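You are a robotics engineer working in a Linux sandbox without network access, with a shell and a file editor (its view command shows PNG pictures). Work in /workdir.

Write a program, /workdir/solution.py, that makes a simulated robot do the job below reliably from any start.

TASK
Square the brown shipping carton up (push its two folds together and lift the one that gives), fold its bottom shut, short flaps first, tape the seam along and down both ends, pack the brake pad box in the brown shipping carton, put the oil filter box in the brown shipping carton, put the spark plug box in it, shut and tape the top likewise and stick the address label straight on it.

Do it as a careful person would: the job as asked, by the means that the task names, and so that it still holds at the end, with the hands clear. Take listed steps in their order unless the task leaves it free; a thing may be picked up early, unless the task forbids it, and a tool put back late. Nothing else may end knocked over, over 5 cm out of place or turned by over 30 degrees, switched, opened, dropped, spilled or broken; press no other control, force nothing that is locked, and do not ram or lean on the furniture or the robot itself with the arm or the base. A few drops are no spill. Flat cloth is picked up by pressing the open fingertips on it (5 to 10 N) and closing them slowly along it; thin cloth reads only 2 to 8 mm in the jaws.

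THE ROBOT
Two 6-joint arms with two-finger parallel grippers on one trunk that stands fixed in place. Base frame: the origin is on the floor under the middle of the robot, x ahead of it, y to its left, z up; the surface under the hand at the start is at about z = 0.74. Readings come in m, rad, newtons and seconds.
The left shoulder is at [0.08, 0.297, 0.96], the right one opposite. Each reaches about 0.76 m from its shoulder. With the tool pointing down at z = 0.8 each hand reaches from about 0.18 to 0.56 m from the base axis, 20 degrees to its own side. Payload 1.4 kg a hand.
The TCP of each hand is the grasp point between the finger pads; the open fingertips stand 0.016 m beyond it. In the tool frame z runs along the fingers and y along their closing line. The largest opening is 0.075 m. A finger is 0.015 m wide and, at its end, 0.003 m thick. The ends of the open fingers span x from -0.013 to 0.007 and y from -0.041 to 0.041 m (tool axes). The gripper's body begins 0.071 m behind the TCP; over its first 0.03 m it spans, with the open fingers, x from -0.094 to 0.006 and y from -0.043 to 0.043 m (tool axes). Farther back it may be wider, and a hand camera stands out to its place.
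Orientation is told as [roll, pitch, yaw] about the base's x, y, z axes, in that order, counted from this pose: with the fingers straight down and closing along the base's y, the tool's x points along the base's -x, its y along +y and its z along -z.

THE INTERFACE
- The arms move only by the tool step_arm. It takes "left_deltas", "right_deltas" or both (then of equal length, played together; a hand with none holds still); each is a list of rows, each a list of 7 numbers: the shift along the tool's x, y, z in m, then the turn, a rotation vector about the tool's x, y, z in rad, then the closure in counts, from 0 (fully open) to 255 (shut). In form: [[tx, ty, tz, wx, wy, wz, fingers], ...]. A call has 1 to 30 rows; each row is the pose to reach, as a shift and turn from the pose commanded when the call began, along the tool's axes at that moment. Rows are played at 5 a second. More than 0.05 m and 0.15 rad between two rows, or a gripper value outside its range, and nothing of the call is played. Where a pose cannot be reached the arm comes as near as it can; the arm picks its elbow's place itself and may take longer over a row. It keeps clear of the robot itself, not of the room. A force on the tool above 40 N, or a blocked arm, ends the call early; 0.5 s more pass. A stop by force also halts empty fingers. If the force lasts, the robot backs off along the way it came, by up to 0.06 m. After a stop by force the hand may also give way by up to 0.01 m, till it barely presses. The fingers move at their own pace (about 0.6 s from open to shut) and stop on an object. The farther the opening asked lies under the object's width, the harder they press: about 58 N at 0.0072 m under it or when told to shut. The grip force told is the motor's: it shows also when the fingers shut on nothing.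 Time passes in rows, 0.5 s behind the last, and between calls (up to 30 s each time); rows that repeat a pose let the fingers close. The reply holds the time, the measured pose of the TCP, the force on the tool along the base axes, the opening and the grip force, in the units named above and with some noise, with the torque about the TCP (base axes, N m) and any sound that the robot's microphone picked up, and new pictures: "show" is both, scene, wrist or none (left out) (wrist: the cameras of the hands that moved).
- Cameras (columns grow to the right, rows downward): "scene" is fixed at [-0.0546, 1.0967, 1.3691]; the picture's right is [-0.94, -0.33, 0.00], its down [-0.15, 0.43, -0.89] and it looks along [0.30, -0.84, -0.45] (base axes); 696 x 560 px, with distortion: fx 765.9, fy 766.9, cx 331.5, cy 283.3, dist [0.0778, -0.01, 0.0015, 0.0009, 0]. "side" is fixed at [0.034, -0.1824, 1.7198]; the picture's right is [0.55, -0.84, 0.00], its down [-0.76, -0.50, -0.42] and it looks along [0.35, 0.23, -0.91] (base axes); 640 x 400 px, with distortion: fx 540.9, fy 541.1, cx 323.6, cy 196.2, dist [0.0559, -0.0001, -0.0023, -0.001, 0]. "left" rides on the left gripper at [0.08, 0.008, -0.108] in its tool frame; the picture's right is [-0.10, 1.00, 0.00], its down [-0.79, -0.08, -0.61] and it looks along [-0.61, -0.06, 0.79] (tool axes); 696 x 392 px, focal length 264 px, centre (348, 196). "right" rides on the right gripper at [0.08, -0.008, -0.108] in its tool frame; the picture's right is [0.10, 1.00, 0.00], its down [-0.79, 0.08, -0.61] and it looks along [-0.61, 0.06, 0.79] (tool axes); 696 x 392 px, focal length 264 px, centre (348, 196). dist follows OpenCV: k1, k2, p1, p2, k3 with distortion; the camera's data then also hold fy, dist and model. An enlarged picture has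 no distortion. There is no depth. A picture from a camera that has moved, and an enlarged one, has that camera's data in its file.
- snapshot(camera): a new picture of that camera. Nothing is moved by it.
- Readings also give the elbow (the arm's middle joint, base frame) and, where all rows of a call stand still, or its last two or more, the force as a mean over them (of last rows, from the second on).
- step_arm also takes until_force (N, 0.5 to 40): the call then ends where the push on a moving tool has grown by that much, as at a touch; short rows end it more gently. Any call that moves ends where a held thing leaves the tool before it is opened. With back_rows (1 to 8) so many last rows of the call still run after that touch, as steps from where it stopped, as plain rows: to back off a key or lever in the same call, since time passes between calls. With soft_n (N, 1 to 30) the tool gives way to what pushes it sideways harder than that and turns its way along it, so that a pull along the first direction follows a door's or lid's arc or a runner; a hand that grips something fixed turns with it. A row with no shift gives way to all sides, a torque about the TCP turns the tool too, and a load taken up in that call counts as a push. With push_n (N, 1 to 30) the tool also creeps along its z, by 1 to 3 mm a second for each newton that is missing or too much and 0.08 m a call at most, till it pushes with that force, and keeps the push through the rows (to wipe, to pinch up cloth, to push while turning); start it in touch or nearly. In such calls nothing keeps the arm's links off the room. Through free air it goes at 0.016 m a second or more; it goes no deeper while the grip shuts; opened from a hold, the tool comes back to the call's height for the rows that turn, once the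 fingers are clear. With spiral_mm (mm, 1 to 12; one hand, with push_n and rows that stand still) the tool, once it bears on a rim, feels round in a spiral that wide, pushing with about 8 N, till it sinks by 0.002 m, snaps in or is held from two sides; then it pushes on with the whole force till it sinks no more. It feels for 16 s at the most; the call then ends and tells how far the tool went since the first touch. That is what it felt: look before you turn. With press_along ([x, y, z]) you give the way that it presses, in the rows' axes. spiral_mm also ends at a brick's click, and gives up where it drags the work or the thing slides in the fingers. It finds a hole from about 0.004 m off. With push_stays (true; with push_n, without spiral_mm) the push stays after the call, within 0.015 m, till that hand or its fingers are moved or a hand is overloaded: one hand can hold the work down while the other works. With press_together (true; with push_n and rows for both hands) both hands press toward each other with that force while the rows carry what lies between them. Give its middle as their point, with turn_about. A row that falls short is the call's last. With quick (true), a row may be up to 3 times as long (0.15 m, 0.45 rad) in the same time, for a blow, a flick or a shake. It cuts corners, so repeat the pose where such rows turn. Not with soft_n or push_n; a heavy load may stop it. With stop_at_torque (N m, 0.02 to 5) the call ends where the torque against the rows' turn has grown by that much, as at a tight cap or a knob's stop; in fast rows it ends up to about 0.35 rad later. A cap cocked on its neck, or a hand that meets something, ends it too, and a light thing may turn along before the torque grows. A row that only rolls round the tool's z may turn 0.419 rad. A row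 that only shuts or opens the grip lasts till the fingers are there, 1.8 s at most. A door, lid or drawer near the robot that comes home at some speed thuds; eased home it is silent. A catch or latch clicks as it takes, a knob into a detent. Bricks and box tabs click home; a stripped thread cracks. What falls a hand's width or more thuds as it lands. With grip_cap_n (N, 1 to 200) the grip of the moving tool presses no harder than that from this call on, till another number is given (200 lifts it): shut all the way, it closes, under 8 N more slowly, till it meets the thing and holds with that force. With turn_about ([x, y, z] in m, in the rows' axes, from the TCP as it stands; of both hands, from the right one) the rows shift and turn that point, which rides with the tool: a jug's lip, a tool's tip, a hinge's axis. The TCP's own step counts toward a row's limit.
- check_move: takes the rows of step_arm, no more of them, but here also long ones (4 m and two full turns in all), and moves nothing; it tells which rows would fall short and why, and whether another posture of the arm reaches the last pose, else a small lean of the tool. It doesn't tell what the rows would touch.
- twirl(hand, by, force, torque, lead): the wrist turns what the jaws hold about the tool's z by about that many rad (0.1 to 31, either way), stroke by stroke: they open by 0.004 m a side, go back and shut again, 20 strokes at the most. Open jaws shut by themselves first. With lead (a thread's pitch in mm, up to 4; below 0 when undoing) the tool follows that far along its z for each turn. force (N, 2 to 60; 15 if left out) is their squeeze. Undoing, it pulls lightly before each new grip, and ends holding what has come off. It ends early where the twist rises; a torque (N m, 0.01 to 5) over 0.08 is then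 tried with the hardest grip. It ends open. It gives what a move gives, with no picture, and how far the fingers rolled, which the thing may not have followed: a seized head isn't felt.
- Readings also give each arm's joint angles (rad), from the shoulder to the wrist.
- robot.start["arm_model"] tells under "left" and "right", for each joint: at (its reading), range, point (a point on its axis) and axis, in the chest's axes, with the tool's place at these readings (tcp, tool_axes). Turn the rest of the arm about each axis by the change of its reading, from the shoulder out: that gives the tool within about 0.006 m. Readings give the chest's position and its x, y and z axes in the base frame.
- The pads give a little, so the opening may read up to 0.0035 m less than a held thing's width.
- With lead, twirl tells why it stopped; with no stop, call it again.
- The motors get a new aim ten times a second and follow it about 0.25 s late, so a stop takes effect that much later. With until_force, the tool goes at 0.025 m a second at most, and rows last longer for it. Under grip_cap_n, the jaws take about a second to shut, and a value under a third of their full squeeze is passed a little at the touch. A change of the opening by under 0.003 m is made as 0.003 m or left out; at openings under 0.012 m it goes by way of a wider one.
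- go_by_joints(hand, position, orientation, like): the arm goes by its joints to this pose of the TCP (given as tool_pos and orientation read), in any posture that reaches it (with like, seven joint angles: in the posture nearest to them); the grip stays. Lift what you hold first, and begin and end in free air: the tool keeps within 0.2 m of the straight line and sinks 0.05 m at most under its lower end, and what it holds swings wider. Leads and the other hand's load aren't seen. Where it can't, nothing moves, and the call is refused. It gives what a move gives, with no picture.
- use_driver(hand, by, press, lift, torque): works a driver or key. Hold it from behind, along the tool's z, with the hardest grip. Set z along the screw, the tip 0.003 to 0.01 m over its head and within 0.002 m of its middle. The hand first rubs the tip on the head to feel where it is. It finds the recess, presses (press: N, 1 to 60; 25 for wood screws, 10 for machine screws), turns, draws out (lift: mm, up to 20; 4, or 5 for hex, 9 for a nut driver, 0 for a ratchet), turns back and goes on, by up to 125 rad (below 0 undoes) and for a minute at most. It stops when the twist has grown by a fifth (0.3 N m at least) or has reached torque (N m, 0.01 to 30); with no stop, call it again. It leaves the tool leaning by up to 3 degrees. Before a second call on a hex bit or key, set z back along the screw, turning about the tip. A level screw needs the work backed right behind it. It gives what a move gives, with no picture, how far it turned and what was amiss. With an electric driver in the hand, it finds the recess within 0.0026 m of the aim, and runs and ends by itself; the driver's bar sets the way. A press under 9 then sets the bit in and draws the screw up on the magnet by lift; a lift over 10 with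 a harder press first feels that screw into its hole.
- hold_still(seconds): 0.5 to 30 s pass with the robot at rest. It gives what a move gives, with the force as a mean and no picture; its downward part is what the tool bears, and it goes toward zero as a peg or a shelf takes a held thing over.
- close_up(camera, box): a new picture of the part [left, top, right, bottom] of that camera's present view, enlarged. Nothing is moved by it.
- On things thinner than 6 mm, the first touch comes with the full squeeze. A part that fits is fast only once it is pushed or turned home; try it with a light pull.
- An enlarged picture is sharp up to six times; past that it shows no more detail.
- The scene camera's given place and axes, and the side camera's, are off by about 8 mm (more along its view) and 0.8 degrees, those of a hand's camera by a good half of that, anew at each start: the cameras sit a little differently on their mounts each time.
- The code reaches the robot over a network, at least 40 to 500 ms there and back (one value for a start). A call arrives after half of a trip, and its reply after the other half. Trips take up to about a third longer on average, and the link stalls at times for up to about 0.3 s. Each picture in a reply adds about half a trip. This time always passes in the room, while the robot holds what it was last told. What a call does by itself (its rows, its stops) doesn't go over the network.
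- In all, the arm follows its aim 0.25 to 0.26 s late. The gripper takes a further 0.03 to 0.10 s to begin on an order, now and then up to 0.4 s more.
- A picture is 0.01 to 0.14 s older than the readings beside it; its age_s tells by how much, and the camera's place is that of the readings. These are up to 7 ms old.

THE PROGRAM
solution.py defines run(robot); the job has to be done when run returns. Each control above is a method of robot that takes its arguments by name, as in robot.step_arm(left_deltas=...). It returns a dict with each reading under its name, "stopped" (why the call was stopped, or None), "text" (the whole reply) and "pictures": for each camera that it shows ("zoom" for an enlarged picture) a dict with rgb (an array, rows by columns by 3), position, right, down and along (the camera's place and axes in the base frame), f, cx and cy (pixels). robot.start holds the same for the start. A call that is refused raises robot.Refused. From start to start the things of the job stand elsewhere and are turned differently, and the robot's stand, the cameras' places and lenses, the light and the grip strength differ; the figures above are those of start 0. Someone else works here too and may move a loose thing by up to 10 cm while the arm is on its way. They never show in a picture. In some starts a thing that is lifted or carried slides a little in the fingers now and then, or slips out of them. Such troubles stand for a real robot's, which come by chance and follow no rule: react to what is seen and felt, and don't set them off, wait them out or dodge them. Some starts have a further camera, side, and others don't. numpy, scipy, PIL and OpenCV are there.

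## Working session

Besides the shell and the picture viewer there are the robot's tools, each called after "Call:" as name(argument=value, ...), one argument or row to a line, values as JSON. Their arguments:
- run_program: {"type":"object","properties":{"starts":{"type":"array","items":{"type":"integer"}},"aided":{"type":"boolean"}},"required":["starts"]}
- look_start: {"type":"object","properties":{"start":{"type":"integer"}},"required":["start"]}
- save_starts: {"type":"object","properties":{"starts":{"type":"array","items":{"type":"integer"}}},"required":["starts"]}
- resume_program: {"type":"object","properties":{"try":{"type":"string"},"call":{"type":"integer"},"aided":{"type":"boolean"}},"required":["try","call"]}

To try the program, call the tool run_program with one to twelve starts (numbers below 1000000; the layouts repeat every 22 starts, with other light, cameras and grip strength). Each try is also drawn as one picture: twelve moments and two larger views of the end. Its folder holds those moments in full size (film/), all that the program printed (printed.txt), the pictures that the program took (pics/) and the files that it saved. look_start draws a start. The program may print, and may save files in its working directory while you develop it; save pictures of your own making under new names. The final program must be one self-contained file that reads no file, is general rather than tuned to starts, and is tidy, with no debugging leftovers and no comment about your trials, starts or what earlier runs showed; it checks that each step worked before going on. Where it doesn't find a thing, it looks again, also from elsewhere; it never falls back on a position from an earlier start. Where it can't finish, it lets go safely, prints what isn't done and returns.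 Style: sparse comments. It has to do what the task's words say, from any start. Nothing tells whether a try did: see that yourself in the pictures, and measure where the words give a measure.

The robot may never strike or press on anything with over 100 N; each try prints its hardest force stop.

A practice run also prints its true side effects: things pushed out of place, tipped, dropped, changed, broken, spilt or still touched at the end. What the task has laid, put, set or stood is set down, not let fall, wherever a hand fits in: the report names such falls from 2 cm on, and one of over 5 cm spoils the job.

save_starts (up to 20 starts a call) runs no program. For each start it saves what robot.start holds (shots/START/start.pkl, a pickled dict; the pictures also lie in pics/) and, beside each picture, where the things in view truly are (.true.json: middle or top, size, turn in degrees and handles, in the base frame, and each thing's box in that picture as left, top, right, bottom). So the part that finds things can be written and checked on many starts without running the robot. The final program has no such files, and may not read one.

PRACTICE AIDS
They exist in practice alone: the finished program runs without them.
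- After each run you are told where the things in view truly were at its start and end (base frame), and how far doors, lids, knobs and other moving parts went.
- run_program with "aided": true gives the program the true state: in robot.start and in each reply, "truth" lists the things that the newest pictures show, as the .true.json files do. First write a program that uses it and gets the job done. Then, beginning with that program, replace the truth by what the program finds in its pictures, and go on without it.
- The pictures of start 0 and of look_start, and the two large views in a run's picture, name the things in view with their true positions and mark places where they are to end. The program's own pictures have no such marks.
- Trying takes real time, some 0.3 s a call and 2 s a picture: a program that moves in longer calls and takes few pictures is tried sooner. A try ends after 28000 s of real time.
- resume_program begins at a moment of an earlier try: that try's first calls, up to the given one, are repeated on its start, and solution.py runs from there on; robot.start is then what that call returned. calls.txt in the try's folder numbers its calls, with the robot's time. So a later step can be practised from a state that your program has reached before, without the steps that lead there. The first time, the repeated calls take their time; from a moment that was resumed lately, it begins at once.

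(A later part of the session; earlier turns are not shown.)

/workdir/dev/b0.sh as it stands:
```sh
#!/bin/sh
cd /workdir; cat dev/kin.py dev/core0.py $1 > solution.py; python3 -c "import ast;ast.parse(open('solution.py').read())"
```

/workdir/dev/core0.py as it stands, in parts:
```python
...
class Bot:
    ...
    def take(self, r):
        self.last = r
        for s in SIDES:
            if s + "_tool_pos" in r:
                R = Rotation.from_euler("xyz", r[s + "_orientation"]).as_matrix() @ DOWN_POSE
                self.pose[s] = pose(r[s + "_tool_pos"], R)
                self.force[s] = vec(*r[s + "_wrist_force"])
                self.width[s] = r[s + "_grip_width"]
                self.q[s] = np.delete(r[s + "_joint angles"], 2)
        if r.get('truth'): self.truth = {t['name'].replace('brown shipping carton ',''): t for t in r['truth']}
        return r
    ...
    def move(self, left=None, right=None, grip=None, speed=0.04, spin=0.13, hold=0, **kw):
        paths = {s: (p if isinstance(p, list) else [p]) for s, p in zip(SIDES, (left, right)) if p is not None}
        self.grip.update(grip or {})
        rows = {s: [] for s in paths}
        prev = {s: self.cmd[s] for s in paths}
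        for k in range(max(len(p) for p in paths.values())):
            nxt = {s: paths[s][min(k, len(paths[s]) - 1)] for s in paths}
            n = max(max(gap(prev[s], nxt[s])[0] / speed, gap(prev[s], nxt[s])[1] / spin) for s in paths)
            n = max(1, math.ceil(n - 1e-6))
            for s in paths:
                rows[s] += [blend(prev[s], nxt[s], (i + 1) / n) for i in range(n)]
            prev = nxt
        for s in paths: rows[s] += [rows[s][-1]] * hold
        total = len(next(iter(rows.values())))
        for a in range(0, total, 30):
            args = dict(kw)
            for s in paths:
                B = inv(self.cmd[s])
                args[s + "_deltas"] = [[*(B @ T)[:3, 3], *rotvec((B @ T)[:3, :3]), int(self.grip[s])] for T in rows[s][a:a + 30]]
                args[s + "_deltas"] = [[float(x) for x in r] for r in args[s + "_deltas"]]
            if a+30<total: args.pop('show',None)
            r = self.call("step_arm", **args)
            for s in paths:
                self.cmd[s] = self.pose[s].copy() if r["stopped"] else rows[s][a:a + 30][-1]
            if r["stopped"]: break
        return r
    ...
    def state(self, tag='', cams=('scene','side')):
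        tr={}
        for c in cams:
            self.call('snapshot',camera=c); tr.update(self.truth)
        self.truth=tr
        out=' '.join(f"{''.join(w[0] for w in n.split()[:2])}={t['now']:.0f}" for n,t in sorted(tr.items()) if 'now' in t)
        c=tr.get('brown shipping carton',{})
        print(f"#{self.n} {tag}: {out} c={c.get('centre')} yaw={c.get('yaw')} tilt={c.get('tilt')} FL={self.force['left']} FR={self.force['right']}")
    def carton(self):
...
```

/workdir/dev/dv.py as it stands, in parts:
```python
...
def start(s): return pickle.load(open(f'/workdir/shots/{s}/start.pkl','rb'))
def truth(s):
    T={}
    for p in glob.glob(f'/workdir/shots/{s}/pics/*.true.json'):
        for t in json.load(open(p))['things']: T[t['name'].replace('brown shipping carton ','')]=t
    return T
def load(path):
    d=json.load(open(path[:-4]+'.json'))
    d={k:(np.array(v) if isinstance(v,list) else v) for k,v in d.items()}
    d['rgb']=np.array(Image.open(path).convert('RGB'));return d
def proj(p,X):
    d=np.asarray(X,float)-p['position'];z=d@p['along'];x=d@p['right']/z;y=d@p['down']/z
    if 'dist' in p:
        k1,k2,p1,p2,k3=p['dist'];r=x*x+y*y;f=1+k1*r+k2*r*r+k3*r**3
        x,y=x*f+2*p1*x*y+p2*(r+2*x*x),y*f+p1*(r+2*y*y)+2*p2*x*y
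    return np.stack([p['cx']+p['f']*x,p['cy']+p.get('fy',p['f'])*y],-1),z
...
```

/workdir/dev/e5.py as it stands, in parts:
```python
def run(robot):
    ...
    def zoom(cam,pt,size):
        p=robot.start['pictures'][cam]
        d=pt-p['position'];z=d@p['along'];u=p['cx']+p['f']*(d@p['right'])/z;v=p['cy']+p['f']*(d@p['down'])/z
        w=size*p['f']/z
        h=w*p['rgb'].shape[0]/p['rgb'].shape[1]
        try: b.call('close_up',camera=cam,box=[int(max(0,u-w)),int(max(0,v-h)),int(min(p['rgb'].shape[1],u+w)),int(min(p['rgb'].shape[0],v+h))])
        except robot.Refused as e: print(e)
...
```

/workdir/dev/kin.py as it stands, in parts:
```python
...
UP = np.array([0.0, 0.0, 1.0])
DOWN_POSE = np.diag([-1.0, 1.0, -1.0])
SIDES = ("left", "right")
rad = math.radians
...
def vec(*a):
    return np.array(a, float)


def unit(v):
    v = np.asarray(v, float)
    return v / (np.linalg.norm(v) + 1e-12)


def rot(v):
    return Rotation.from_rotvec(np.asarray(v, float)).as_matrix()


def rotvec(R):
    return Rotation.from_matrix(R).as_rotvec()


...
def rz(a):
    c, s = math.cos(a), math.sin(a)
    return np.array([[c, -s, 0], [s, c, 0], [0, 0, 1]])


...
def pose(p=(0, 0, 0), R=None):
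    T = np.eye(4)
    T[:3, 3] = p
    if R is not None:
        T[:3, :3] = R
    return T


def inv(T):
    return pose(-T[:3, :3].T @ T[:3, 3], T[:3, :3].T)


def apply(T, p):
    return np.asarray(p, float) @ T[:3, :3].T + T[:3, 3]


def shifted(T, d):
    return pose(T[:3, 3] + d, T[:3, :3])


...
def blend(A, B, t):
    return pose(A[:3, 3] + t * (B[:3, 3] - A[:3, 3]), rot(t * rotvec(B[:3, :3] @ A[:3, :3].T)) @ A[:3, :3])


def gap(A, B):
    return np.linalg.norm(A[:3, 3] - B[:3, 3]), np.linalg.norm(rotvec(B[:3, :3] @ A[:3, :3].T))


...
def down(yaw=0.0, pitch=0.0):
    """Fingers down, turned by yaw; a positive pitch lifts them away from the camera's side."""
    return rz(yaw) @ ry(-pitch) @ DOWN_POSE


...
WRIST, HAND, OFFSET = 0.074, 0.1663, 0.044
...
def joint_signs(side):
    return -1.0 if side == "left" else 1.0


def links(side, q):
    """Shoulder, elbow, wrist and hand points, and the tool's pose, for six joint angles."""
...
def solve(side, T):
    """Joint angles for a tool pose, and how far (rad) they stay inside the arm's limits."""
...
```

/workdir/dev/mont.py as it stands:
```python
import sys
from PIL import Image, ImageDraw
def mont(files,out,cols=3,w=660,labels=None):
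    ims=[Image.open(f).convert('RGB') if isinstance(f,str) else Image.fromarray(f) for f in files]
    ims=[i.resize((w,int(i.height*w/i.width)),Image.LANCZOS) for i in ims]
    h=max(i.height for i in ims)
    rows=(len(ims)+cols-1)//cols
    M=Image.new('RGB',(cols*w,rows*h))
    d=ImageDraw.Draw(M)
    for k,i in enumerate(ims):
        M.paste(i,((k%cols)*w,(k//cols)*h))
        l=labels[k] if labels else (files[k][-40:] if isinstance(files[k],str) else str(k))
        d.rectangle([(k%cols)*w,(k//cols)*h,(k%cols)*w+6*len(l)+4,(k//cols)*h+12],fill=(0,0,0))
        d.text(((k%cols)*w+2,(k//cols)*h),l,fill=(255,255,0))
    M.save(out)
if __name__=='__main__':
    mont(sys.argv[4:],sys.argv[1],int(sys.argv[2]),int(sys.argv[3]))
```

View /workdir/tmp/a.png

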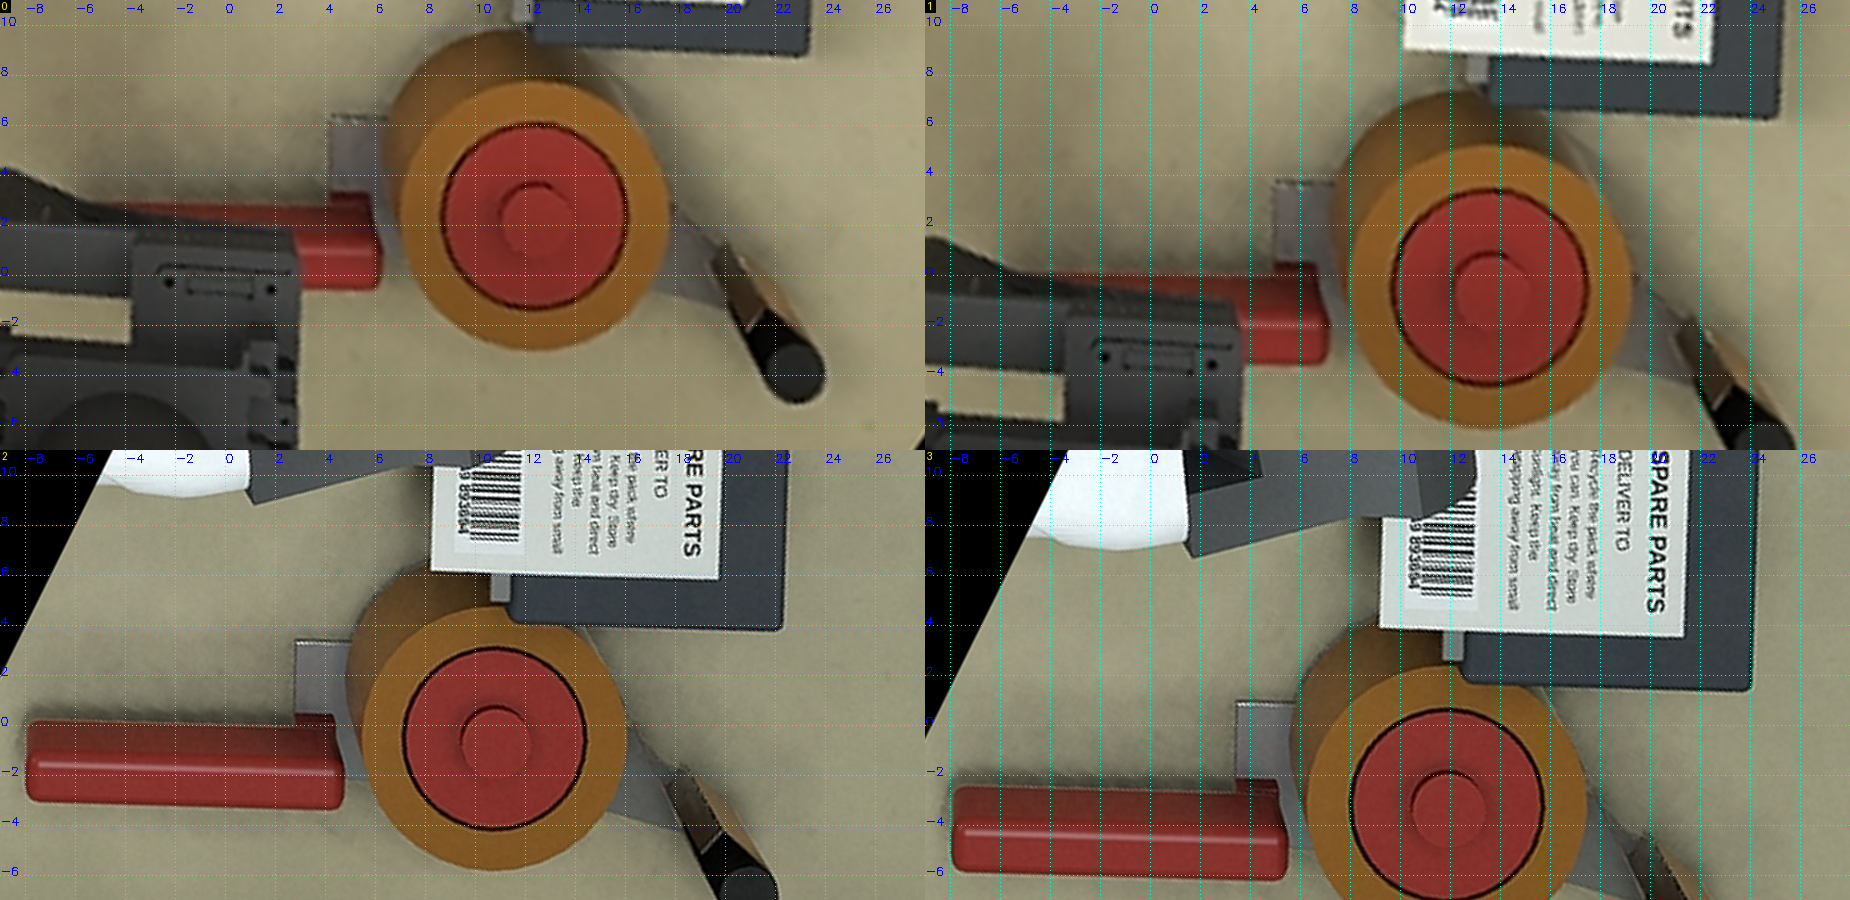

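```bash
cd /workdir
cat > dev/shape.py <<'E'


def block(lo, hi, step=0.012):
    grid = [np.linspace(a, b, max(2, int(math.ceil((b - a) / step)) + 1)) for a, b in zip(lo, hi)]
    P = np.stack(np.meshgrid(*grid, indexing="ij"), -1).reshape(-1, 3)
    return P[(np.isclose(P, lo) | np.isclose(P, hi)).any(1)]


def ring(radius, count=10):
    a = np.arange(count) * 2 * math.pi / count
    return np.stack([radius * np.cos(a), radius * np.sin(a), 0 * a], -1)


TIP = vec(-0.002, 0, 0.016)
FINGER = [(0.016, -0.009, 0.003), (0.008, -0.01, 0.005), (0.0, -0.012, 0.008), (-0.01, -0.015, 0.012),
          (-0.02, -0.019, 0.016), (-0.03, -0.024, 0.021), (-0.04, -0.031, 0.026), (-0.05, -0.043, 0.031),
          (-0.06, -0.07, 0.036), (-0.068, -0.092, 0.04)]
PALM = np.vstack([block((-0.094, -0.046, -0.096), (0.006, 0.046, -0.072), 0.016)]
                 + [ring(0.03) + (-OFFSET, 0, z) for z in np.arange(-0.11, -0.2, -0.02)]
                 + [block((-0.01, -0.008, -0.132), (0.075, 0.008, -0.12), 0.02),
                    block((0.07, -0.022, -0.136), (0.106, 0.022, -0.1), 0.02)])


def finger_points(width):
    P = [(x, s * (width / 2 + y), z) for z, back, thick in FINGER for s in (-1, 1)
         for x in np.linspace(back, 0.006, 2 + int(-back / 0.02)) for y in (0, thick)]
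    return np.array(P)


def arm_points(side, q):
    """Points on the wrist motor and the forearm, with the radius round each."""
    shoulder, elbow, wrist, cross, T = links(side, q)
    out = unit(np.cross(np.cross(wrist - cross, rz(joint_signs(side) * q[0])[:, 0] + unit(wrist - elbow) * 1e-3), wrist - cross))
    out = np.cross(rz(joint_signs(side) * q[0])[:, 1], unit(wrist - cross))
    P = [cross + 0.06 * out, (cross + wrist) / 2 + 0.03 * out, wrist]
    P += [elbow + t * (wrist - elbow) for t in (0, 0.2, 0.4, 0.6, 0.8)]
    return np.array(P), vec(0.038, 0.035, 0.038, 0.045, 0.04, 0.035, 0.033, 0.033)
E
cat > dev/g4.py <<'E'
from dv import *
exec(open('dev/shape.py').read())
ims=[]
for f,s,side in [('runs/004_start0/pics/021_zoom.png',0,'left'),('runs/004_start0/pics/025_zoom.png',0,'left'),('shots/1/pics/000_scene.png',1,'right'),('shots/10/pics/000_scene.png',10,'right'),('shots/8/pics/000_scene.png',8,'left'),('shots/6/pics/000_scene.png',6,'right')]:
    p=load(f);d=start(s);q=np.delete(d['arm_model'][side]['at'],2);T=links(side,q)[-1]
    im=p['rgb'].copy()
    uv,z=proj(p,apply(T,np.vstack([PALM,finger_points(0.075)])))
    for u in uv: cv2.circle(im,tuple(np.round(u).astype(int)),1,(0,255,0),-1)
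    P,r=arm_points(side,q);uv,z=proj(p,P)
    for u,rr,zz in zip(uv,r,z): cv2.circle(im,tuple(np.round(u).astype(int)),int(rr*p['f']/zz),(255,0,0),1)
    uv,z=proj(p,[[0.17,.4,.89],[0.17,-.4,.89],[0.17,-.4,.82],[0.17,.4,.82]])
    cv2.polylines(im,[np.round(uv).astype(np.int32)],True,(0,255,255))
    ims.append(im)
mont(ims,'tmp/a.png',3,660)
E
python3 dev/g4.py
```

```text
(no output)
```

View /workdir/tmp/a.png

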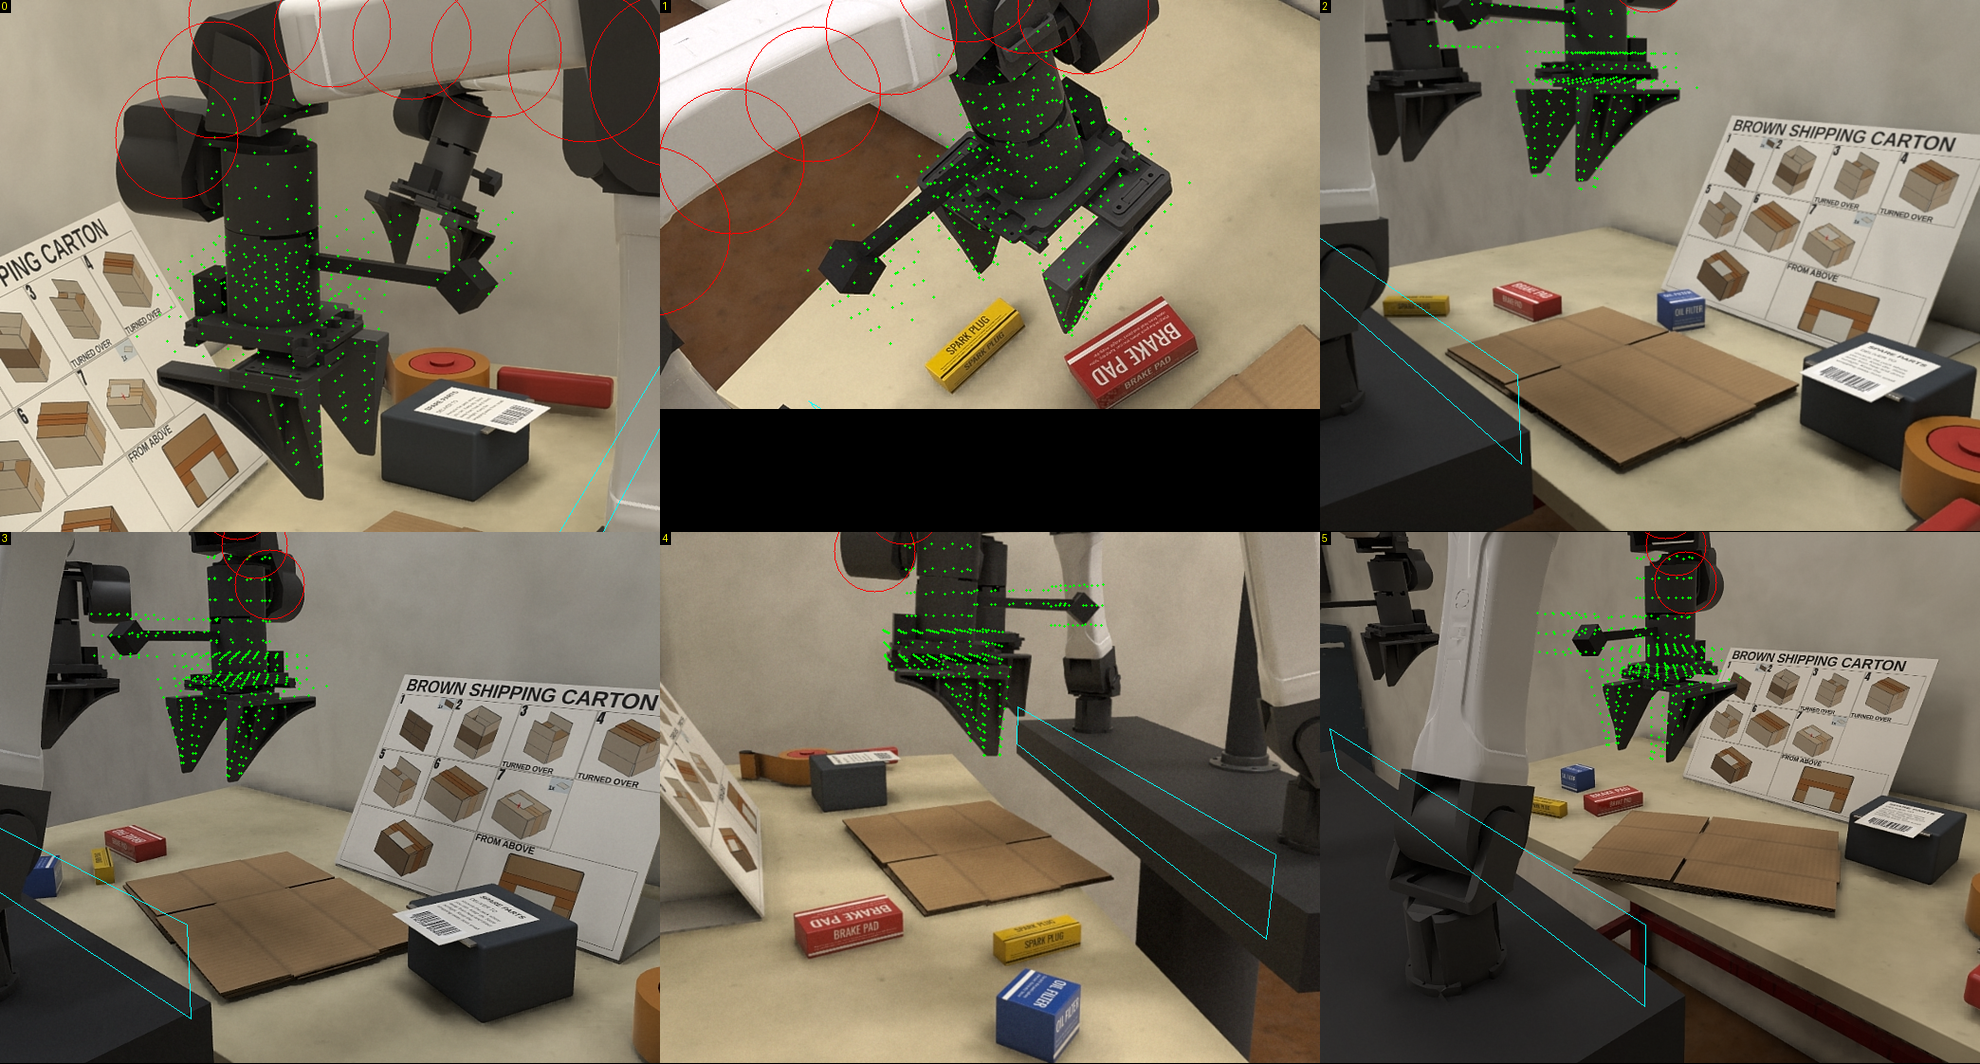

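```bash
cd /workdir; cat > dev/f1.py <<'E'
from dv import *
ROLLER=vec(0.23,-0.036,0.029)
def gunpose(roller,s,phi):
    gx=-UP*math.cos(phi)-s*math.sin(phi); gz=np.cross(UP,s); R=np.column_stack([gx,np.cross(gz,gx),gz])
    return pose(roller-R@ROLLER,R)
for xc,yc in [(0.30,-0.03),(0.38,-0.05),(0.46,-0.1)]:
  print('centre',xc,yc)
  for p in (20,35,50):
    H=pose((0.02,0,0.029),down(0,rad(p)))
    for beta in (-90,-60,-30,0,15,30,45,60,75,90):
        s=-vec(math.cos(rad(beta)),math.sin(rad(beta)),0)
        row=''
        for top in (0.845,0.92):
            row+=' | '
            for t,dz in ((-0.12,-0.05),(-0.1,0.012),(0,0.012),(0.1,0.012),(0.16,0.012),(0.12,-0.05)):
                ok=[phi for phi in range(-20,100,10) if solve('right',gunpose(vec(xc,yc,top+dz)+s*t,s,rad(phi))@H)[1]>0.08]
                row+=f"{ok[0]:3d}:{ok[-1]:2d} " if ok else '   --  '
        if row.count('--')<7: print(f'p{p} b{beta:3d}',row)
E
python3 dev/f1.py
```

```text
centre 0.3 -0.03
p20 b-30  |    --     --     --   80:80    --     --   |    --   70:80  80:80  80:90  90:90  80:80 
p20 b 15  | -10:60 -10:70 -20:50 -20:20 -20:-10 -20:10  |   0:70   0:80 -10:60 -20:20 -20:-10 -20:10 
p20 b 30  |  10:80  20:70  10:70  80:90  80:90 -10:90  |  20:80  30:70  30:70    --     --   80:90 
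p35 b-90  |  50:50    --     --    0:10 -20:10 -20:20  |    --     --     --    0: 0 -20: 0 -20:10 
p35 b 15  |   0:60   0:60 -10:50 -20:20 -20: 0 -20:20  |  10:70  10:70   0:70   0:20 -10: 0 -20:20 
p35 b 30  |  10:70  10:70  10:60  10:90  80:90 -10:90  |  20:80  20:80  20:80    --     --   10:90 
p35 b 45  |  20:70  30:70  30:90  90:90  90:90  60:90  |  30:70  40:70    --     --     --   90:90 
p50 b 15  |   0:60  10:60   0:60 -10:90 -20: 0 -20: 0  |  10:60  20:70  10:70  10:10    --  -10: 0 
p50 b 30  |  10:60  20:60  10:60  10:90  10:90 -10:90  |  20:70  20:70  20:70  30:40    --   10:90 
p50 b 45  |  20:70  20:80  20:90  80:90  90:90  10:90  |  30:80  30:80  40:60    --     --   90:90 
centre 0.38 -0.05
p20 b-60  |    --     --   80:80  90:90  90:90  90:90  |  80:80  80:90  80:90  90:90  90:90  90:90 
p20 b-30  |    --   70:70  70:70    --   80:80    --   |  70:70  70:80  70:80  80:80  80:90  80:80 
p20 b 15  |  10:70  10:80   0:60 -10:50 -20:60 -20:40  |  20:80  20:80  10:70  10:70  10:50 -10:60 
p20 b 30  |  30:70  40:70  50:60  90:90  80:90  50:90  |  40:70  50:70    --     --     --   90:90 
p35 b-30  |    --   70:70  80:80    --     --     --   |  70:70  70:80  80:80  90:90    --     --  
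p35 b  0  |   0:60   0:70 -10:50    --     --     --   |  10:70  10:80  50:70    --     --     --  
p35 b 15  |  10:70  10:70   0:60 -10:50 -10:40 -20:40  |  20:80  20:80  10:70  10:60  10:50   0:50 
p35 b 30  |  20:80  30:80  20:70  30:90  80:90  10:90  |  30:80  40:80  40:70    --     --   80:90 
p50 b  0  |   0:60  10:60   0: 0 -20:-20    --     --   |  10:70  20:70  70:70    --     --     --  
p50 b 15  |  10:70  20:70  10:60   0:90   0:40 -10:40  |  20:70  20:80  20:70  20:60  20:40   0:50 
p50 b 30  |  20:70  20:80  20:70  20:90  80:90   0:90  |  30:80  30:80  30:80    --     --   20:90 
p50 b 45  |  30:80  30:80  30:80    --     --   20:90  |  40:80  40:80  50:60    --     --     --  
centre 0.46 -0.1
p20 b-90  |  80:80  80:90  90:90    --     --     --   |  80:90  80:90  90:90    --     --     --  
p20 b-60  |    --   70:70  80:80  80:90  80:90  80:80  |  70:70  70:90  80:90  80:90  80:90  80:90 
p20 b-30  |    --   70:70  70:70  70:70    --     --   |  70:70  70:80  70:80  70:80  80:80    --  
p20 b  0  |  10:70  10:80 -10:70 -20:50 -20:40 -20:40  |  20:80  20:80   0:80 -10:60 -20:60 -20:50 
p20 b 15  |  30:80  30:70  30:70  30:90  80:90  10:90  |  40:80  40:70  40:70    --     --   80:90 
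p35 b-30  |    --   70:70    --   80:80    --     --   |  70:70  70:80  80:80  80:80    --   80:80 
p35 b  0  |  10:70  10:70   0:60 -10:50 -20:40 -20:40  |  20:80  20:80  10:70   0:70   0:40 -10:50 
p35 b 15  |  20:80  30:80  20:80  10:90  10:90   0:90  |  30:80  30:80  30:80  30:70    --   20:90 
p35 b 30  |  40:70  40:70  40:70    --     --   40:90  |  40:70  50:70    --     --     --     --  
p50 b-30  |  70:70  70:80  80:80    --     --     --   |  70:80  70:80  80:80    --     --     --  
p50 b  0  |  20:70  20:70  10:60   0:60 -10:90 -10:40  |  20:80  30:80  20:70  10:70  10:20   0:40 
p50 b 15  |  20:70  30:80  20:70  10:90  10:90   0:90  |  30:80  30:80  30:70  30:80  30:40  10:90 
p50 b 30  |  30:80  30:80  30:80  30:70    --   20:90  |  40:80  40:90  40:80    --     --     --  
```

```bash
cd /workdir; cat >> dev/kin.py <<'E'


def jacobian(side, q):
    """How the TCP shifts and turns with each joint."""
    T = links(side, q)[-1]
    J = np.zeros((6, 6))
    for i in range(6):
        M = links(side, q + 1e-5 * np.eye(6)[i])[-1]
        D = M[:3, :3] @ T[:3, :3].T
        J[:, i] = np.r_[M[:3, 3] - T[:3, 3], D[2, 1], D[0, 2], D[1, 0]] / 1e-5
    return J
E
cat > dev/g5.py <<'E'
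from dv import *
L=pickle.load(open('runs/005_start21/log.pkl','rb'))
cmd={};D={s:[] for s in SIDES}
for l in L[:-6]:
    r=l['r'];kw=l['kw']
    for s in SIDES:
        if l['name']=='go_by_joints' and kw['hand']==s:
            cmd[s]=pose(kw['position'],Rotation.from_euler('xyz',kw['orientation']).as_matrix()@DOWN_POSE)
        elif s+'_deltas' in kw:
            d=kw[s+'_deltas'][-1];cmd[s]=cmd[s]@pose(d[:3],rot(d[3:6]))
        else: continue
        q=np.delete(r[s+'_joint angles'],2);J=jacobian(s,q)
        D[s].append(np.r_[solve(s,cmd[s])[0]-q,-J.T@np.r_[r[s+'_wrist_force'],r[s+'_wrist_torque']]])
for s in SIDES:
    A=np.array(D[s])
    for i in range(6):
        c=np.polyfit(A[:,i],A[:,6+i],1);print(s,i,c,np.std(A[:,6+i]-np.polyval(c,A[:,i])),np.std(A[:,6+i]))
A=np.array(D['right']);print(np.c_[np.degrees(A[-13:,:6]),A[-13:,6:]].round(2))
print(np.c_[np.degrees(A[18:30,:6]),A[18:30,6:]].round(2))
E
python3 dev/g5.py
```

```text
left 0 [37.8724  0.1483] 0.61996606880814 0.6412294936876264
left 1 [-16.0442  -0.145 ] 0.41399284142700987 0.5222964428371735
left 2 [85.3423  0.2222] 0.7911601199592818 1.5943683970076923
left 3 [-49.3227   0.2381] 1.0825307754073847 1.2587746641546114
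left 4 [-0.6086 -0.0555] 0.126407945823319 0.12655037421279464
left 5 [ 1.4717 -0.0112] 0.2117073452541218 0.21423275469553626
right 0 [14.1806 -0.0703] 0.2980427893351336 0.3013364393445913
right 1 [26.7602 -0.028 ] 1.0455297707466513 1.224591268663224
right 2 [60.8084 -0.223 ] 0.9093562923014561 1.3867072477037097
right 3 [-4.1561 -0.3977] 0.895136648229166 0.900664099302722
right 4 [ 5.9709 -0.0308] 0.12213665823327667 0.13145144426852914
right 5 [4.3683 0.0495] 0.11519525193163897 0.12941901121324592
[[ 0.04  0.87  0.9  -1.45  0.62  0.55 -0.13  0.45  0.29 -0.06  0.06  0.05]
 [ 0.04  1.05  0.7  -0.74  0.62  0.55 -0.05  0.72  0.54  0.    0.1   0.02]
 [ 0.04  0.89  0.84 -0.84  0.62  0.55 -0.15  0.51  0.21 -0.15  0.16 -0.03]
 [ 0.04  1.09  0.67 -0.92  0.62  0.55  0.14  0.56  0.27 -0.1  -0.    0.05]
 [ 0.15  0.95  0.77 -0.66  0.62  0.55  0.22  0.52  0.33 -0.03 -0.02  0.09]
 [ 0.04  0.94  0.58 -0.57  0.5   0.55  0.2   0.66  0.18 -0.25 -0.04  0.09]
 [ 0.04  1.4   0.71 -0.98  0.5   0.44  0.21  1.4   0.61 -0.32 -0.02  0.07]
 [-0.08  1.92  0.83 -1.74  0.5   0.44 -0.01  1.78 -0.03 -1.02  0.12  0.11]
 [ 0.04  2.56  0.94 -2.43  0.5   0.44  0.06  2.63  1.04 -0.6   0.16  0.03]
 [-0.08  3.09  1.03 -3.06  0.5   0.44  0.11  3.66  1.71 -0.6   0.16  0.07]
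 [ 0.04  3.64  1.11 -3.8   0.5   0.44  0.13  3.79  1.57 -0.76  0.17  0.06]
 [ 0.04  4.31  1.17 -4.41  0.5   0.44  0.05  4.89  1.83 -1.15  0.25  0.06]
 [ 0.15 -1.03 -0.49  1.22  0.5   0.55  0.09 -0.49 -0.3   0.09 -0.09  0.06]]
[[ 0.36  1.09 -1.28  0.74 -0.01  0.53 -0.19 -0.41 -1.77 -1.27  0.02  0.17]
 [ 0.29  1.38 -1.09  0.61 -0.01  0.57  0.06 -0.76 -2.26 -1.47 -0.16  0.21]
 [ 0.16  1.51 -1.38  0.66 -0.01  0.44  0.05 -0.83 -2.23 -1.44 -0.19  0.21]
 [ 0.19  1.12 -1.    0.65 -0.01  0.42  0.21 -0.58 -1.78 -1.2  -0.21  0.2 ]
 [-0.01  1.68 -1.81  0.94 -0.79  0.51 -0.2  -0.65 -2.1  -1.65 -0.22  0.37]
 [-0.44 -1.2   0.39  0.52 -0.51 -0.98  0.19  0.45  1.31  0.89 -0.09  0.03]
 [ 0.03  0.86  0.11 -1.   -0.83  0.67 -0.92 -0.44 -1.75 -1.55  0.    0.33]
 [ 0.56 -1.23  0.45 -0.13  0.93 -0.04  0.36 -0.05  1.05  0.76 -0.16 -0.13]
 [ 0.27  0.95 -0.73  0.74  0.61  0.55 -0.53 -0.69 -2.17 -1.91  0.09  0.35]
 [ 0.23 -1.07  0.51  0.1   0.84 -0.41 -0.05  0.22  1.74  1.44  0.04 -0.05]
 [-0.26 -1.2   0.79 -0.71  0.67  0.38 -0.25  0.55  1.64  0.98  0.23 -0.14]
 [-0.01  0.42 -0.69  0.62 -0.93  0.67 -0.82 -0.43 -1.57 -0.97  0.07  0.19]]
```

```bash
cd /workdir; cat > dev/core1.py <<'E'

import pickle, time
np.set_printoptions(precision=4, suppress=True, linewidth=200)
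LOG = []
GAIN = vec(80, 80, 80, 10, 10, 10)
BAND = np.radians([0.2, 1.15, 0.9, 0.7, 0.6, 0.55])
TABLE = 0.74

class Arm:
    def __init__(self, side):
        self.side = side
        self.lead = np.zeros(6)
        self.trim = np.zeros(6)
        self.load = None
        self.push = None
    def sync(self):
        self.cmd = self.pose.copy(); self.aim = self.pose.copy(); self.aim_q = self.q.copy(); self.lead[:] = 0
    def sag(self, q, push):
        out = np.zeros(6)
        loads = [l for l in (self.load, push) if l is not None]
        if loads:
            J = jacobian(self.side, q); R = links(self.side, q)[-1][:3, :3]
            for force, at in loads:
                out += J.T @ np.r_[force, np.cross(R @ at, force)]
        return out / GAIN
    def command(self, T, push):
        q, slack = solve(self.side, T)
        if slack < -0.02: print('  !! out of reach', self.side, round(slack,3), np.round(q,2))
        self.lead = np.clip(self.lead + (q - self.aim_q) / 0.004, -1, 1)
        self.aim, self.aim_q = T, q
        return links(self.side, q + self.lead * BAND + self.trim + self.sag(q, push))[-1]

class Bot:
    def __init__(self, robot):
        self.robot = robot
        self.n = 0
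        self.arm = {s: Arm(s) for s in SIDES}
        self.left, self.right = self.arm['left'], self.arm['right']
        self.truth = {}
        self.take(robot.start)
        for a in self.arm.values():
            a.sync(); a.grip = 0 if a.width > 0.07 else 255
    def take(self, r):
        self.last = r
        for s, a in self.arm.items():
            if s + "_tool_pos" in r:
                R = Rotation.from_euler("xyz", r[s + "_orientation"]).as_matrix() @ DOWN_POSE
                a.pose = pose(r[s + "_tool_pos"], R)
                a.force = vec(*r[s + "_wrist_force"])
                a.width = r[s + "_grip_width"]
                a.q = np.delete(r[s + "_joint angles"], 2)
        if r.get('truth'):
            self.seen = {t['name'].replace('brown shipping carton ',''): t for t in r['truth']}
            self.truth.update(self.seen)
        return r
    def call(self, name, **kw):
        t=time.time()
        r = getattr(self.robot, name)(**kw)
        self.n += 1
        self.take(r)
        LOG.append(dict(n=self.n,name=name,kw=kw,r={k:v for k,v in r.items() if k!='pictures'},real=time.time()-t,pics=list(r.get('pictures') or {}),
                        aim={s:a.aim.copy() for s,a in self.arm.items()}))
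        if r.get('stopped'): print('  stop', self.n, r['stopped'][:110])
        for x in r['text'].split('\n'):
            if not re.match(r'(clock|left_|right_|chest|stopped|\w+ joints allow|[\d.]+ times|$)', x): print('  msg', self.n, x[:200])
        return r
    def save(self):
        pickle.dump(LOG,open('log.pkl','wb'))
    def jump(self, side, T):
        a = self.arm[side]
        e = Rotation.from_matrix(T[:3, :3] @ DOWN_POSE).as_euler("xyz")
        q = solve(side, T)[0]
        r = self.call("go_by_joints", hand=side, position=T[:3, 3].tolist(), orientation=e.tolist(), like=np.insert(q, 2, 0).tolist())
        a.cmd = T.copy(); a.aim = T.copy(); a.aim_q = q; a.lead[:] = 0; a.trim[:] = 0; a.push = None
        return r
    def move(self, left=None, right=None, grip=None, speed=0.15, spin=0.5, hold=1, push=None, **kw):
        paths = {s: (p if isinstance(p, list) else [p]) for s, p in zip(SIDES, (left, right)) if p is not None}
        for s, g in (grip or {}).items():
            self.arm[s].grip = g; paths.setdefault(s, [self.arm[s].aim])
        for s in (push or {}): paths.setdefault(s, [self.arm[s].aim])
        rows = {s: [] for s in paths}
        prev = {s: self.arm[s].aim for s in paths}
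        for k in range(max(len(p) for p in paths.values())):
            nxt = {s: paths[s][min(k, len(paths[s]) - 1)] for s in paths}
            n = max(max(gap(prev[s], nxt[s])[0] / speed, gap(prev[s], nxt[s])[1] / spin) for s in paths) * 5
            n = max(1, math.ceil(n - 1e-6))
            for s in paths:
                rows[s] += [blend(prev[s], nxt[s], (i + 1) / n) for i in range(n)]
            prev = nxt
        for s in paths:
            a = self.arm[s]
            if push and s in push: a.push = push[s]
            rows[s] = [a.command(T, a.push) for T in rows[s]]
        fine = {s: [] for s in paths}
        prev = {s: self.arm[s].cmd for s in paths}
        for k in range(len(next(iter(rows.values())))):
            n = max(1, math.ceil(max(max(gap(prev[s], rows[s][k])[0] / 0.048, gap(prev[s], rows[s][k])[1] / 0.145) for s in paths)))
            for s in paths:
                fine[s] += [blend(prev[s], rows[s][k], (i + 1) / n) for i in range(n)]
                prev[s] = rows[s][k]
        rows = fine
        for s in paths: rows[s] += [rows[s][-1]] * hold
        total = len(next(iter(rows.values())))
        for i in range(0, total, 30):
            args = dict(kw)
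            for s in paths:
                B = inv(self.arm[s].cmd)
                args[s + "_deltas"] = [[float(x) for x in (*(B @ T)[:3, 3], *rotvec((B @ T)[:3, :3]), int(self.arm[s].grip))] for T in rows[s][i:i + 30]]
            if i+30<total: args.pop('show',None)
            r = self.call("step_arm", **args)
            for s in paths:
                if r["stopped"]: self.arm[s].sync()
                else: self.arm[s].cmd = rows[s][i:i + 30][-1]
            if r["stopped"]: break
        return r
    def settle(self, *sides, tol=0.003, tries=3):
        for _ in range(tries):
            off = [s for s in sides if gap(self.arm[s].aim, self.arm[s].pose)[0] > tol or gap(self.arm[s].aim, self.arm[s].pose)[1] > 8*tol]
            if not off: break
            for s in off:
                a = self.arm[s]; e = a.aim_q - a.q
                a.lead = np.clip(a.lead + e / 0.004, -1, 1)
                a.trim += 0.7*np.clip(e, -0.1, 0.1)
            self.move(**{s: self.arm[s].aim for s in off})
    def err(self,s):
        a=self.arm[s]
        return f"e={np.round(1000*(a.pose[:3,3]-a.aim[:3,3]),1)} dq={np.round(np.degrees(a.q-a.aim_q),1)} F={a.force} w={a.width}"
    def state(self, tag='', cams=('scene','side'), also=()):
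        tr={}
        for c in cams:
            self.call('snapshot',camera=c); tr.update(self.seen)
        out=' '.join(f"{''.join(w[0] for w in n.split()[:2])}={t['now']:.0f}" for n,t in sorted(tr.items()) if 'now' in t)
        c=tr.get('brown shipping carton',{})
        print(f"#{self.n} {tag}: {out} c={c.get('centre')} yaw={c.get('yaw')} tilt={c.get('tilt')}", *[tr.get(a) for a in also])
    def zoom(self,cam,pt,size):
        p=self.robot.start['pictures'].get(cam) if cam in ('scene','side') else None
        if p is None: p=self.call('snapshot',camera=cam)['pictures'][cam]
        d=pt-p['position'];z=d@p['along'];u=p['cx']+p['f']*(d@p['right'])/z;v=p['cy']+p['f']*(d@p['down'])/z
        w=size*p['f']/z
        h=w*p['rgb'].shape[0]/p['rgb'].shape[1]
        try: self.call('close_up',camera=cam,box=[int(max(0,u-w)),int(max(0,v-h)),int(min(p['rgb'].shape[1],u+w)),int(min(p['rgb'].shape[0],v+h))])
        except self.robot.Refused as e: print(e)
    def carton(self):
        T=self.truth
        c=vec(*T['brown shipping carton']['centre'])
        return pose((c[0],c[1],0.74),rz(rad(T['brown shipping carton']['yaw']+90)))
def tip(p,R,at=(0,0,0.016)):
    return pose(vec(*p)-R@vec(*at),R)
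import re
ROLLER=vec(0.23,-0.036,0.029)
def gunpose(roller,s,phi):
    gx=-UP*math.cos(phi)-s*math.sin(phi); gz=np.cross(UP,s); R=np.column_stack([gx,np.cross(gz,gx),gz])
    return pose(roller-R@ROLLER,R)
E
sed -i 's/core0/core1/' dev/b0.sh
cat > dev/e6.py <<'E'
def run(robot):
  b=Bot(robot)
  try:
    g=b.truth['red tape gun'];G=pose((*g['handles'][0][:2],TABLE),rz(rad(g['yaw'])))
    H=pose((0.025,0,0.026),down(0,rad(40)))
    b.jump('left',pose((0.3,0.3,0.95),down(0,0)))
    T=G@H
    b.jump('right',shifted(T,vec(-0.02,0,0.1)))
    b.move(right=shifted(T,vec(-0.01,0,0.04)));b.settle('right');print(b.err('right'))
    b.move(right=T,speed=0.04);b.settle('right');print(b.err('right'))
    b.call('snapshot',camera='right')
    b.move(grip={'right':255},hold=5,show='wrist');print('shut',b.err('right'),b.last['right_gripper_force'])
    b.right.trim[:]=0
    b.move(right=shifted(T,vec(0,0,0.15)),speed=0.05,hold=3,show='wrist');print('lift',b.err('right'))
    b.state('lifted',also=['red tape gun'])
    s=-vec(math.cos(rad(15)),math.sin(rad(15)),0)
    P=vec(0.44,-0.03,0.765)
    A=gunpose(P+vec(0,0,0.1),s,rad(35))@H
    q0=b.right.aim_q;q1=solve('right',A)[0];print(q0,q1)
    mid=shifted(b.right.aim,vec(0,0.1,0.1));q0=solve('right',mid)[0]
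    b.move(right=mid,hold=3);print('mid',b.err('right'))
    for k in range(1,5):
        b.move(right=links('right',q0+(q1-q0)*k/4)[-1],hold=3,speed=0.1,spin=0.4);print('turn',b.err('right'))
    b.settle('right');print('settled',b.err('right'),np.degrees(b.right.trim))
    b.state('ready',also=['red tape gun'])
    print('expect',apply(b.right.pose@inv(H),[[0.094,0.0175,0.029],[0,0,0.029]]))
    b.call('snapshot',camera='right')
    b.zoom('scene',P+vec(0,0,0.1),0.2)
  finally: b.save()
E
dev/b0.sh dev/e6.py
```

```text
(no output)
```

Call:
run_program(
  starts=[0],
  aided=true,
)

```text
start 0: the program ran to its end; ended at 33 s after 25 calls; force stops 0; side effects: order gun is still touched; picture: runs/010_start0/film.png
truly, at the start (base frame, m): brown shipping carton middle [0.347, 0.117, 0.742], turned -102.0 degrees; brake pad box middle [0.38, 0.292, 0.754], turned 161.0 degrees; brown shipping carton inside top [0.303, 0.127, 0.818], turned -102.0 degrees; oil filter box middle [0.512, 0.064, 0.761], turned 162.0 degrees; spark plug box middle [0.313, 0.41, 0.752], turned -6.0 degrees; address label middle [0.369, -0.284, 0.815], turned -101.0 degrees; label feeder middle [0.395, -0.289, 0.777], turned -101.0 degrees; brown shipping carton left bottom flap middle [0.27, 0.165, 0.748], turned to 0.0 degrees (shut 90.0, open 0.0); red tape gun middle [0.435, -0.469, 0.769], turned 1.0 degrees; brown shipping carton left wall middle [0.353, 0.147, 0.748], turned to 2.0 degrees (shut 90.0, open 0.0); brown shipping carton front bottom flap middle [0.26, 0.136, 0.742], turned to 0.0 degrees (shut 90.0, open 0.0); brown shipping carton left top flap middle [0.436, 0.129, 0.748], turned to 0.0 degrees (shut 90.0, open 0.0); brown shipping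 carton front top flap middle [0.434, 0.099, 0.742], turned to 0.0 degrees (shut 90.0, open 0.0); brown shipping carton back bottom flap middle [0.228, -0.01, 0.751], turned to 0.0 degrees (shut 90.0, open 0.0); brown shipping carton back wall middle [0.315, -0.029, 0.751], turned to 178.0 degrees (shut 90.0, open 0.0); brown shipping carton right top flap middle [0.392, -0.077, 0.744], turned to -0.0 degrees (shut 90.0, open 0.0)
truly, at the end (base frame, m): brown shipping carton middle [0.347, 0.117, 0.742], turned -102.0 degrees; brake pad box middle [0.38, 0.292, 0.754], turned 161.0 degrees; brown shipping carton inside top [0.303, 0.127, 0.818], turned -102.0 degrees; oil filter box middle [0.512, 0.064, 0.761], turned 162.0 degrees; spark plug box middle [0.313, 0.41, 0.752], turned -6.0 degrees; address label middle [0.369, -0.284, 0.815], turned -101.0 degrees; red tape gun middle [0.406, -0.041, 1.001], turned 13.0 degrees; brown shipping carton left bottom flap middle [0.27, 0.165, 0.748], turned to 0.0 degrees (shut 90.0, open 0.0); brown shipping carton left wall middle [0.353, 0.147, 0.748], turned to 2.0 degrees (shut 90.0, open 0.0); brown shipping carton front bottom flap middle [0.26, 0.136, 0.742], turned to 0.0 degrees (shut 90.0, open 0.0); brown shipping carton back wall middle [0.315, -0.029, 0.751], turned to 178.0 degrees (shut 90.0, open 0.0); brown shipping carton back top flap middle [0.402, -0.048, 0.751], turned to 0.0 degrees (shut 90.0, open 0.0); brown shipping carton left top flap middle [0.436, 0.129, 0.748], turned to 0.0 degrees (shut 90.0, open 0.0); brown shipping carton back bottom flap middle [0.228, -0.01, 0.751], turned to 0.0 degrees (shut 90.0, open 0.0); brown shipping carton front top flap middle [0.434, 0.099, 0.742],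 turned to 0.0 degrees (shut 90.0, open 0.0); brown shipping carton right bottom flap middle [0.226, -0.04, 0.744], turned to -0.0 degrees (shut 90.0, open 0.0)
truly, parts that move: brown shipping carton left bottom flap turns from 90 (shut) to 0 (open) degrees: 0 at the start, 0 to 0 on the way, 0 at the end; brown shipping carton left wall turns from 90 (shut) to 0 (open) degrees: 2 at the start, 2 to 2 on the way, 2 at the end; brown shipping carton front bottom flap turns from 90 (shut) to 0 (open) degrees: 0 at the start, 0 to 0 on the way, 0 at the end; brown shipping carton left top flap turns from 90 (shut) to 0 (open) degrees: 0 at the start, 0 to 0 on the way, 0 at the end; brown shipping carton front top flap turns from 90 (shut) to 0 (open) degrees: 0 at the start, 0 to 0 on the way, 0 at the end; brown shipping carton back bottom flap turns from 90 (shut) to 0 (open) degrees: 0 at the start, 0 to 0 on the way, 0 at the end; brown shipping carton back wall turns from 90 (shut) to 0 (open) degrees: 178 at the start, 178 to 178 on the way, 178 at the end; brown shipping carton right top flap turns from 90 (shut) to 0 (open) degrees: -0 at the start, -0 to -0 on the way, -0 at the end
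e=[-0.9  1.   0.5] dq=[-0.1 -0.1 -0.2  0.9 -0.2 -0.1] F=[-1.  -0.8  2.6] w=0.075
e=[ 1.1 -1.5  1.1] dq=[-0.1  0.  -0.  -0.5 -0.   0. ] F=[ 2.4 -2.7 -3.6] w=0.075
  msg 9 taken
shut e=[ 1.3 -2.   2.3] dq=[-0.1 -0.3  0.3 -0.8  0.1  0.3] F=[ 2.7 -3.7 -0.5] w=0.0218 58.4
lift e=[-18.9   8.2 -18.3] dq=[-0.   1.   1.1  3.2  2.1  0.3] F=[-1.2 -0.2 -7.8] w=0.0218
  msg 12 taken
  msg 13 taken
#13 lifted: bb=0 bw=178 fb=0 ft=0 lb=0 lt=0 lw=2 rb=-0 c=[0.347, 0.117, 0.742] yaw=-102.0 tilt=0 {'name': 'red tape gun', 'centre': [0.414, -0.457, 0.893], 'size': [0.307, 0.125, 0.058], 'yaw': 3.0, 'tilt': 6, 'foot_top_z': [0.848, 0.938], 'handles': [[0.322, -0.479, 0.903]]}
[-0.6789  0.0132  2.163   0.3935  1.1458 -0.5696] [ 0.2936 -0.0161  2.0312  0.4855  0.7168  1.6105]
mid e=[-16.1   4.  -19.2] dq=[0.6 0.9 1.2 3.3 1.8 0.1] F=[ 0.2  0.  -6.5] w=0.0218
turn e=[-16.6  -1.2 -24.1] dq=[0.3 1.8 1.1 4.  2.3 0.1] F=[-0.2  0.2 -1.7] w=0.0218
turn e=[-14.4  -8.3 -25.4] dq=[-0.6  1.6  1.   4.5  2.4 -0.4] F=[-0.1 -1.8 -1.1] w=0.0218
turn e=[ -9.2  -7.8 -28.1] dq=[-0.2  1.2  1.8  3.6  3.   0.3] F=[-0.8 -0.7 -0.8] w=0.0218
turn e=[ -2.   -5.4 -29.3] dq=[0.1 1.6 1.1 3.5 3.7 0.8] F=[ 0.3  0.2 -1.8] w=0.0218
settled e=[-1.3 -0.8 -2. ] dq=[-0.  -0.1  0.3  0.3  0.   0.1] F=[-1.9  0.  -6.3] w=0.0218 [-0.164  -1.0114 -1.2651 -3.6331 -3.6352 -0.7824]
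  msg 22 taken
  msg 23 taken
#23 ready: bb=0 bt=0 bw=178 fb=0 ft=0 lb=0 lt=0 lw=2 rb=-0 c=[0.347, 0.117, 0.742] yaw=-102.0 tilt=0 {'name': 'red tape gun', 'centre': [0.406, -0.041, 1.001], 'size': [0.307, 0.125, 0.058], 'yaw': 13.0, 'tilt': 88, 'foot_top_z': [0.839, 1.162], 'handles': [[0.339, -0.058, 1.066]]}
expect [[ 0.4052 -0.0399  1.0046]
 [ 0.3399 -0.0572  1.0722]]
  msg 24 taken
```

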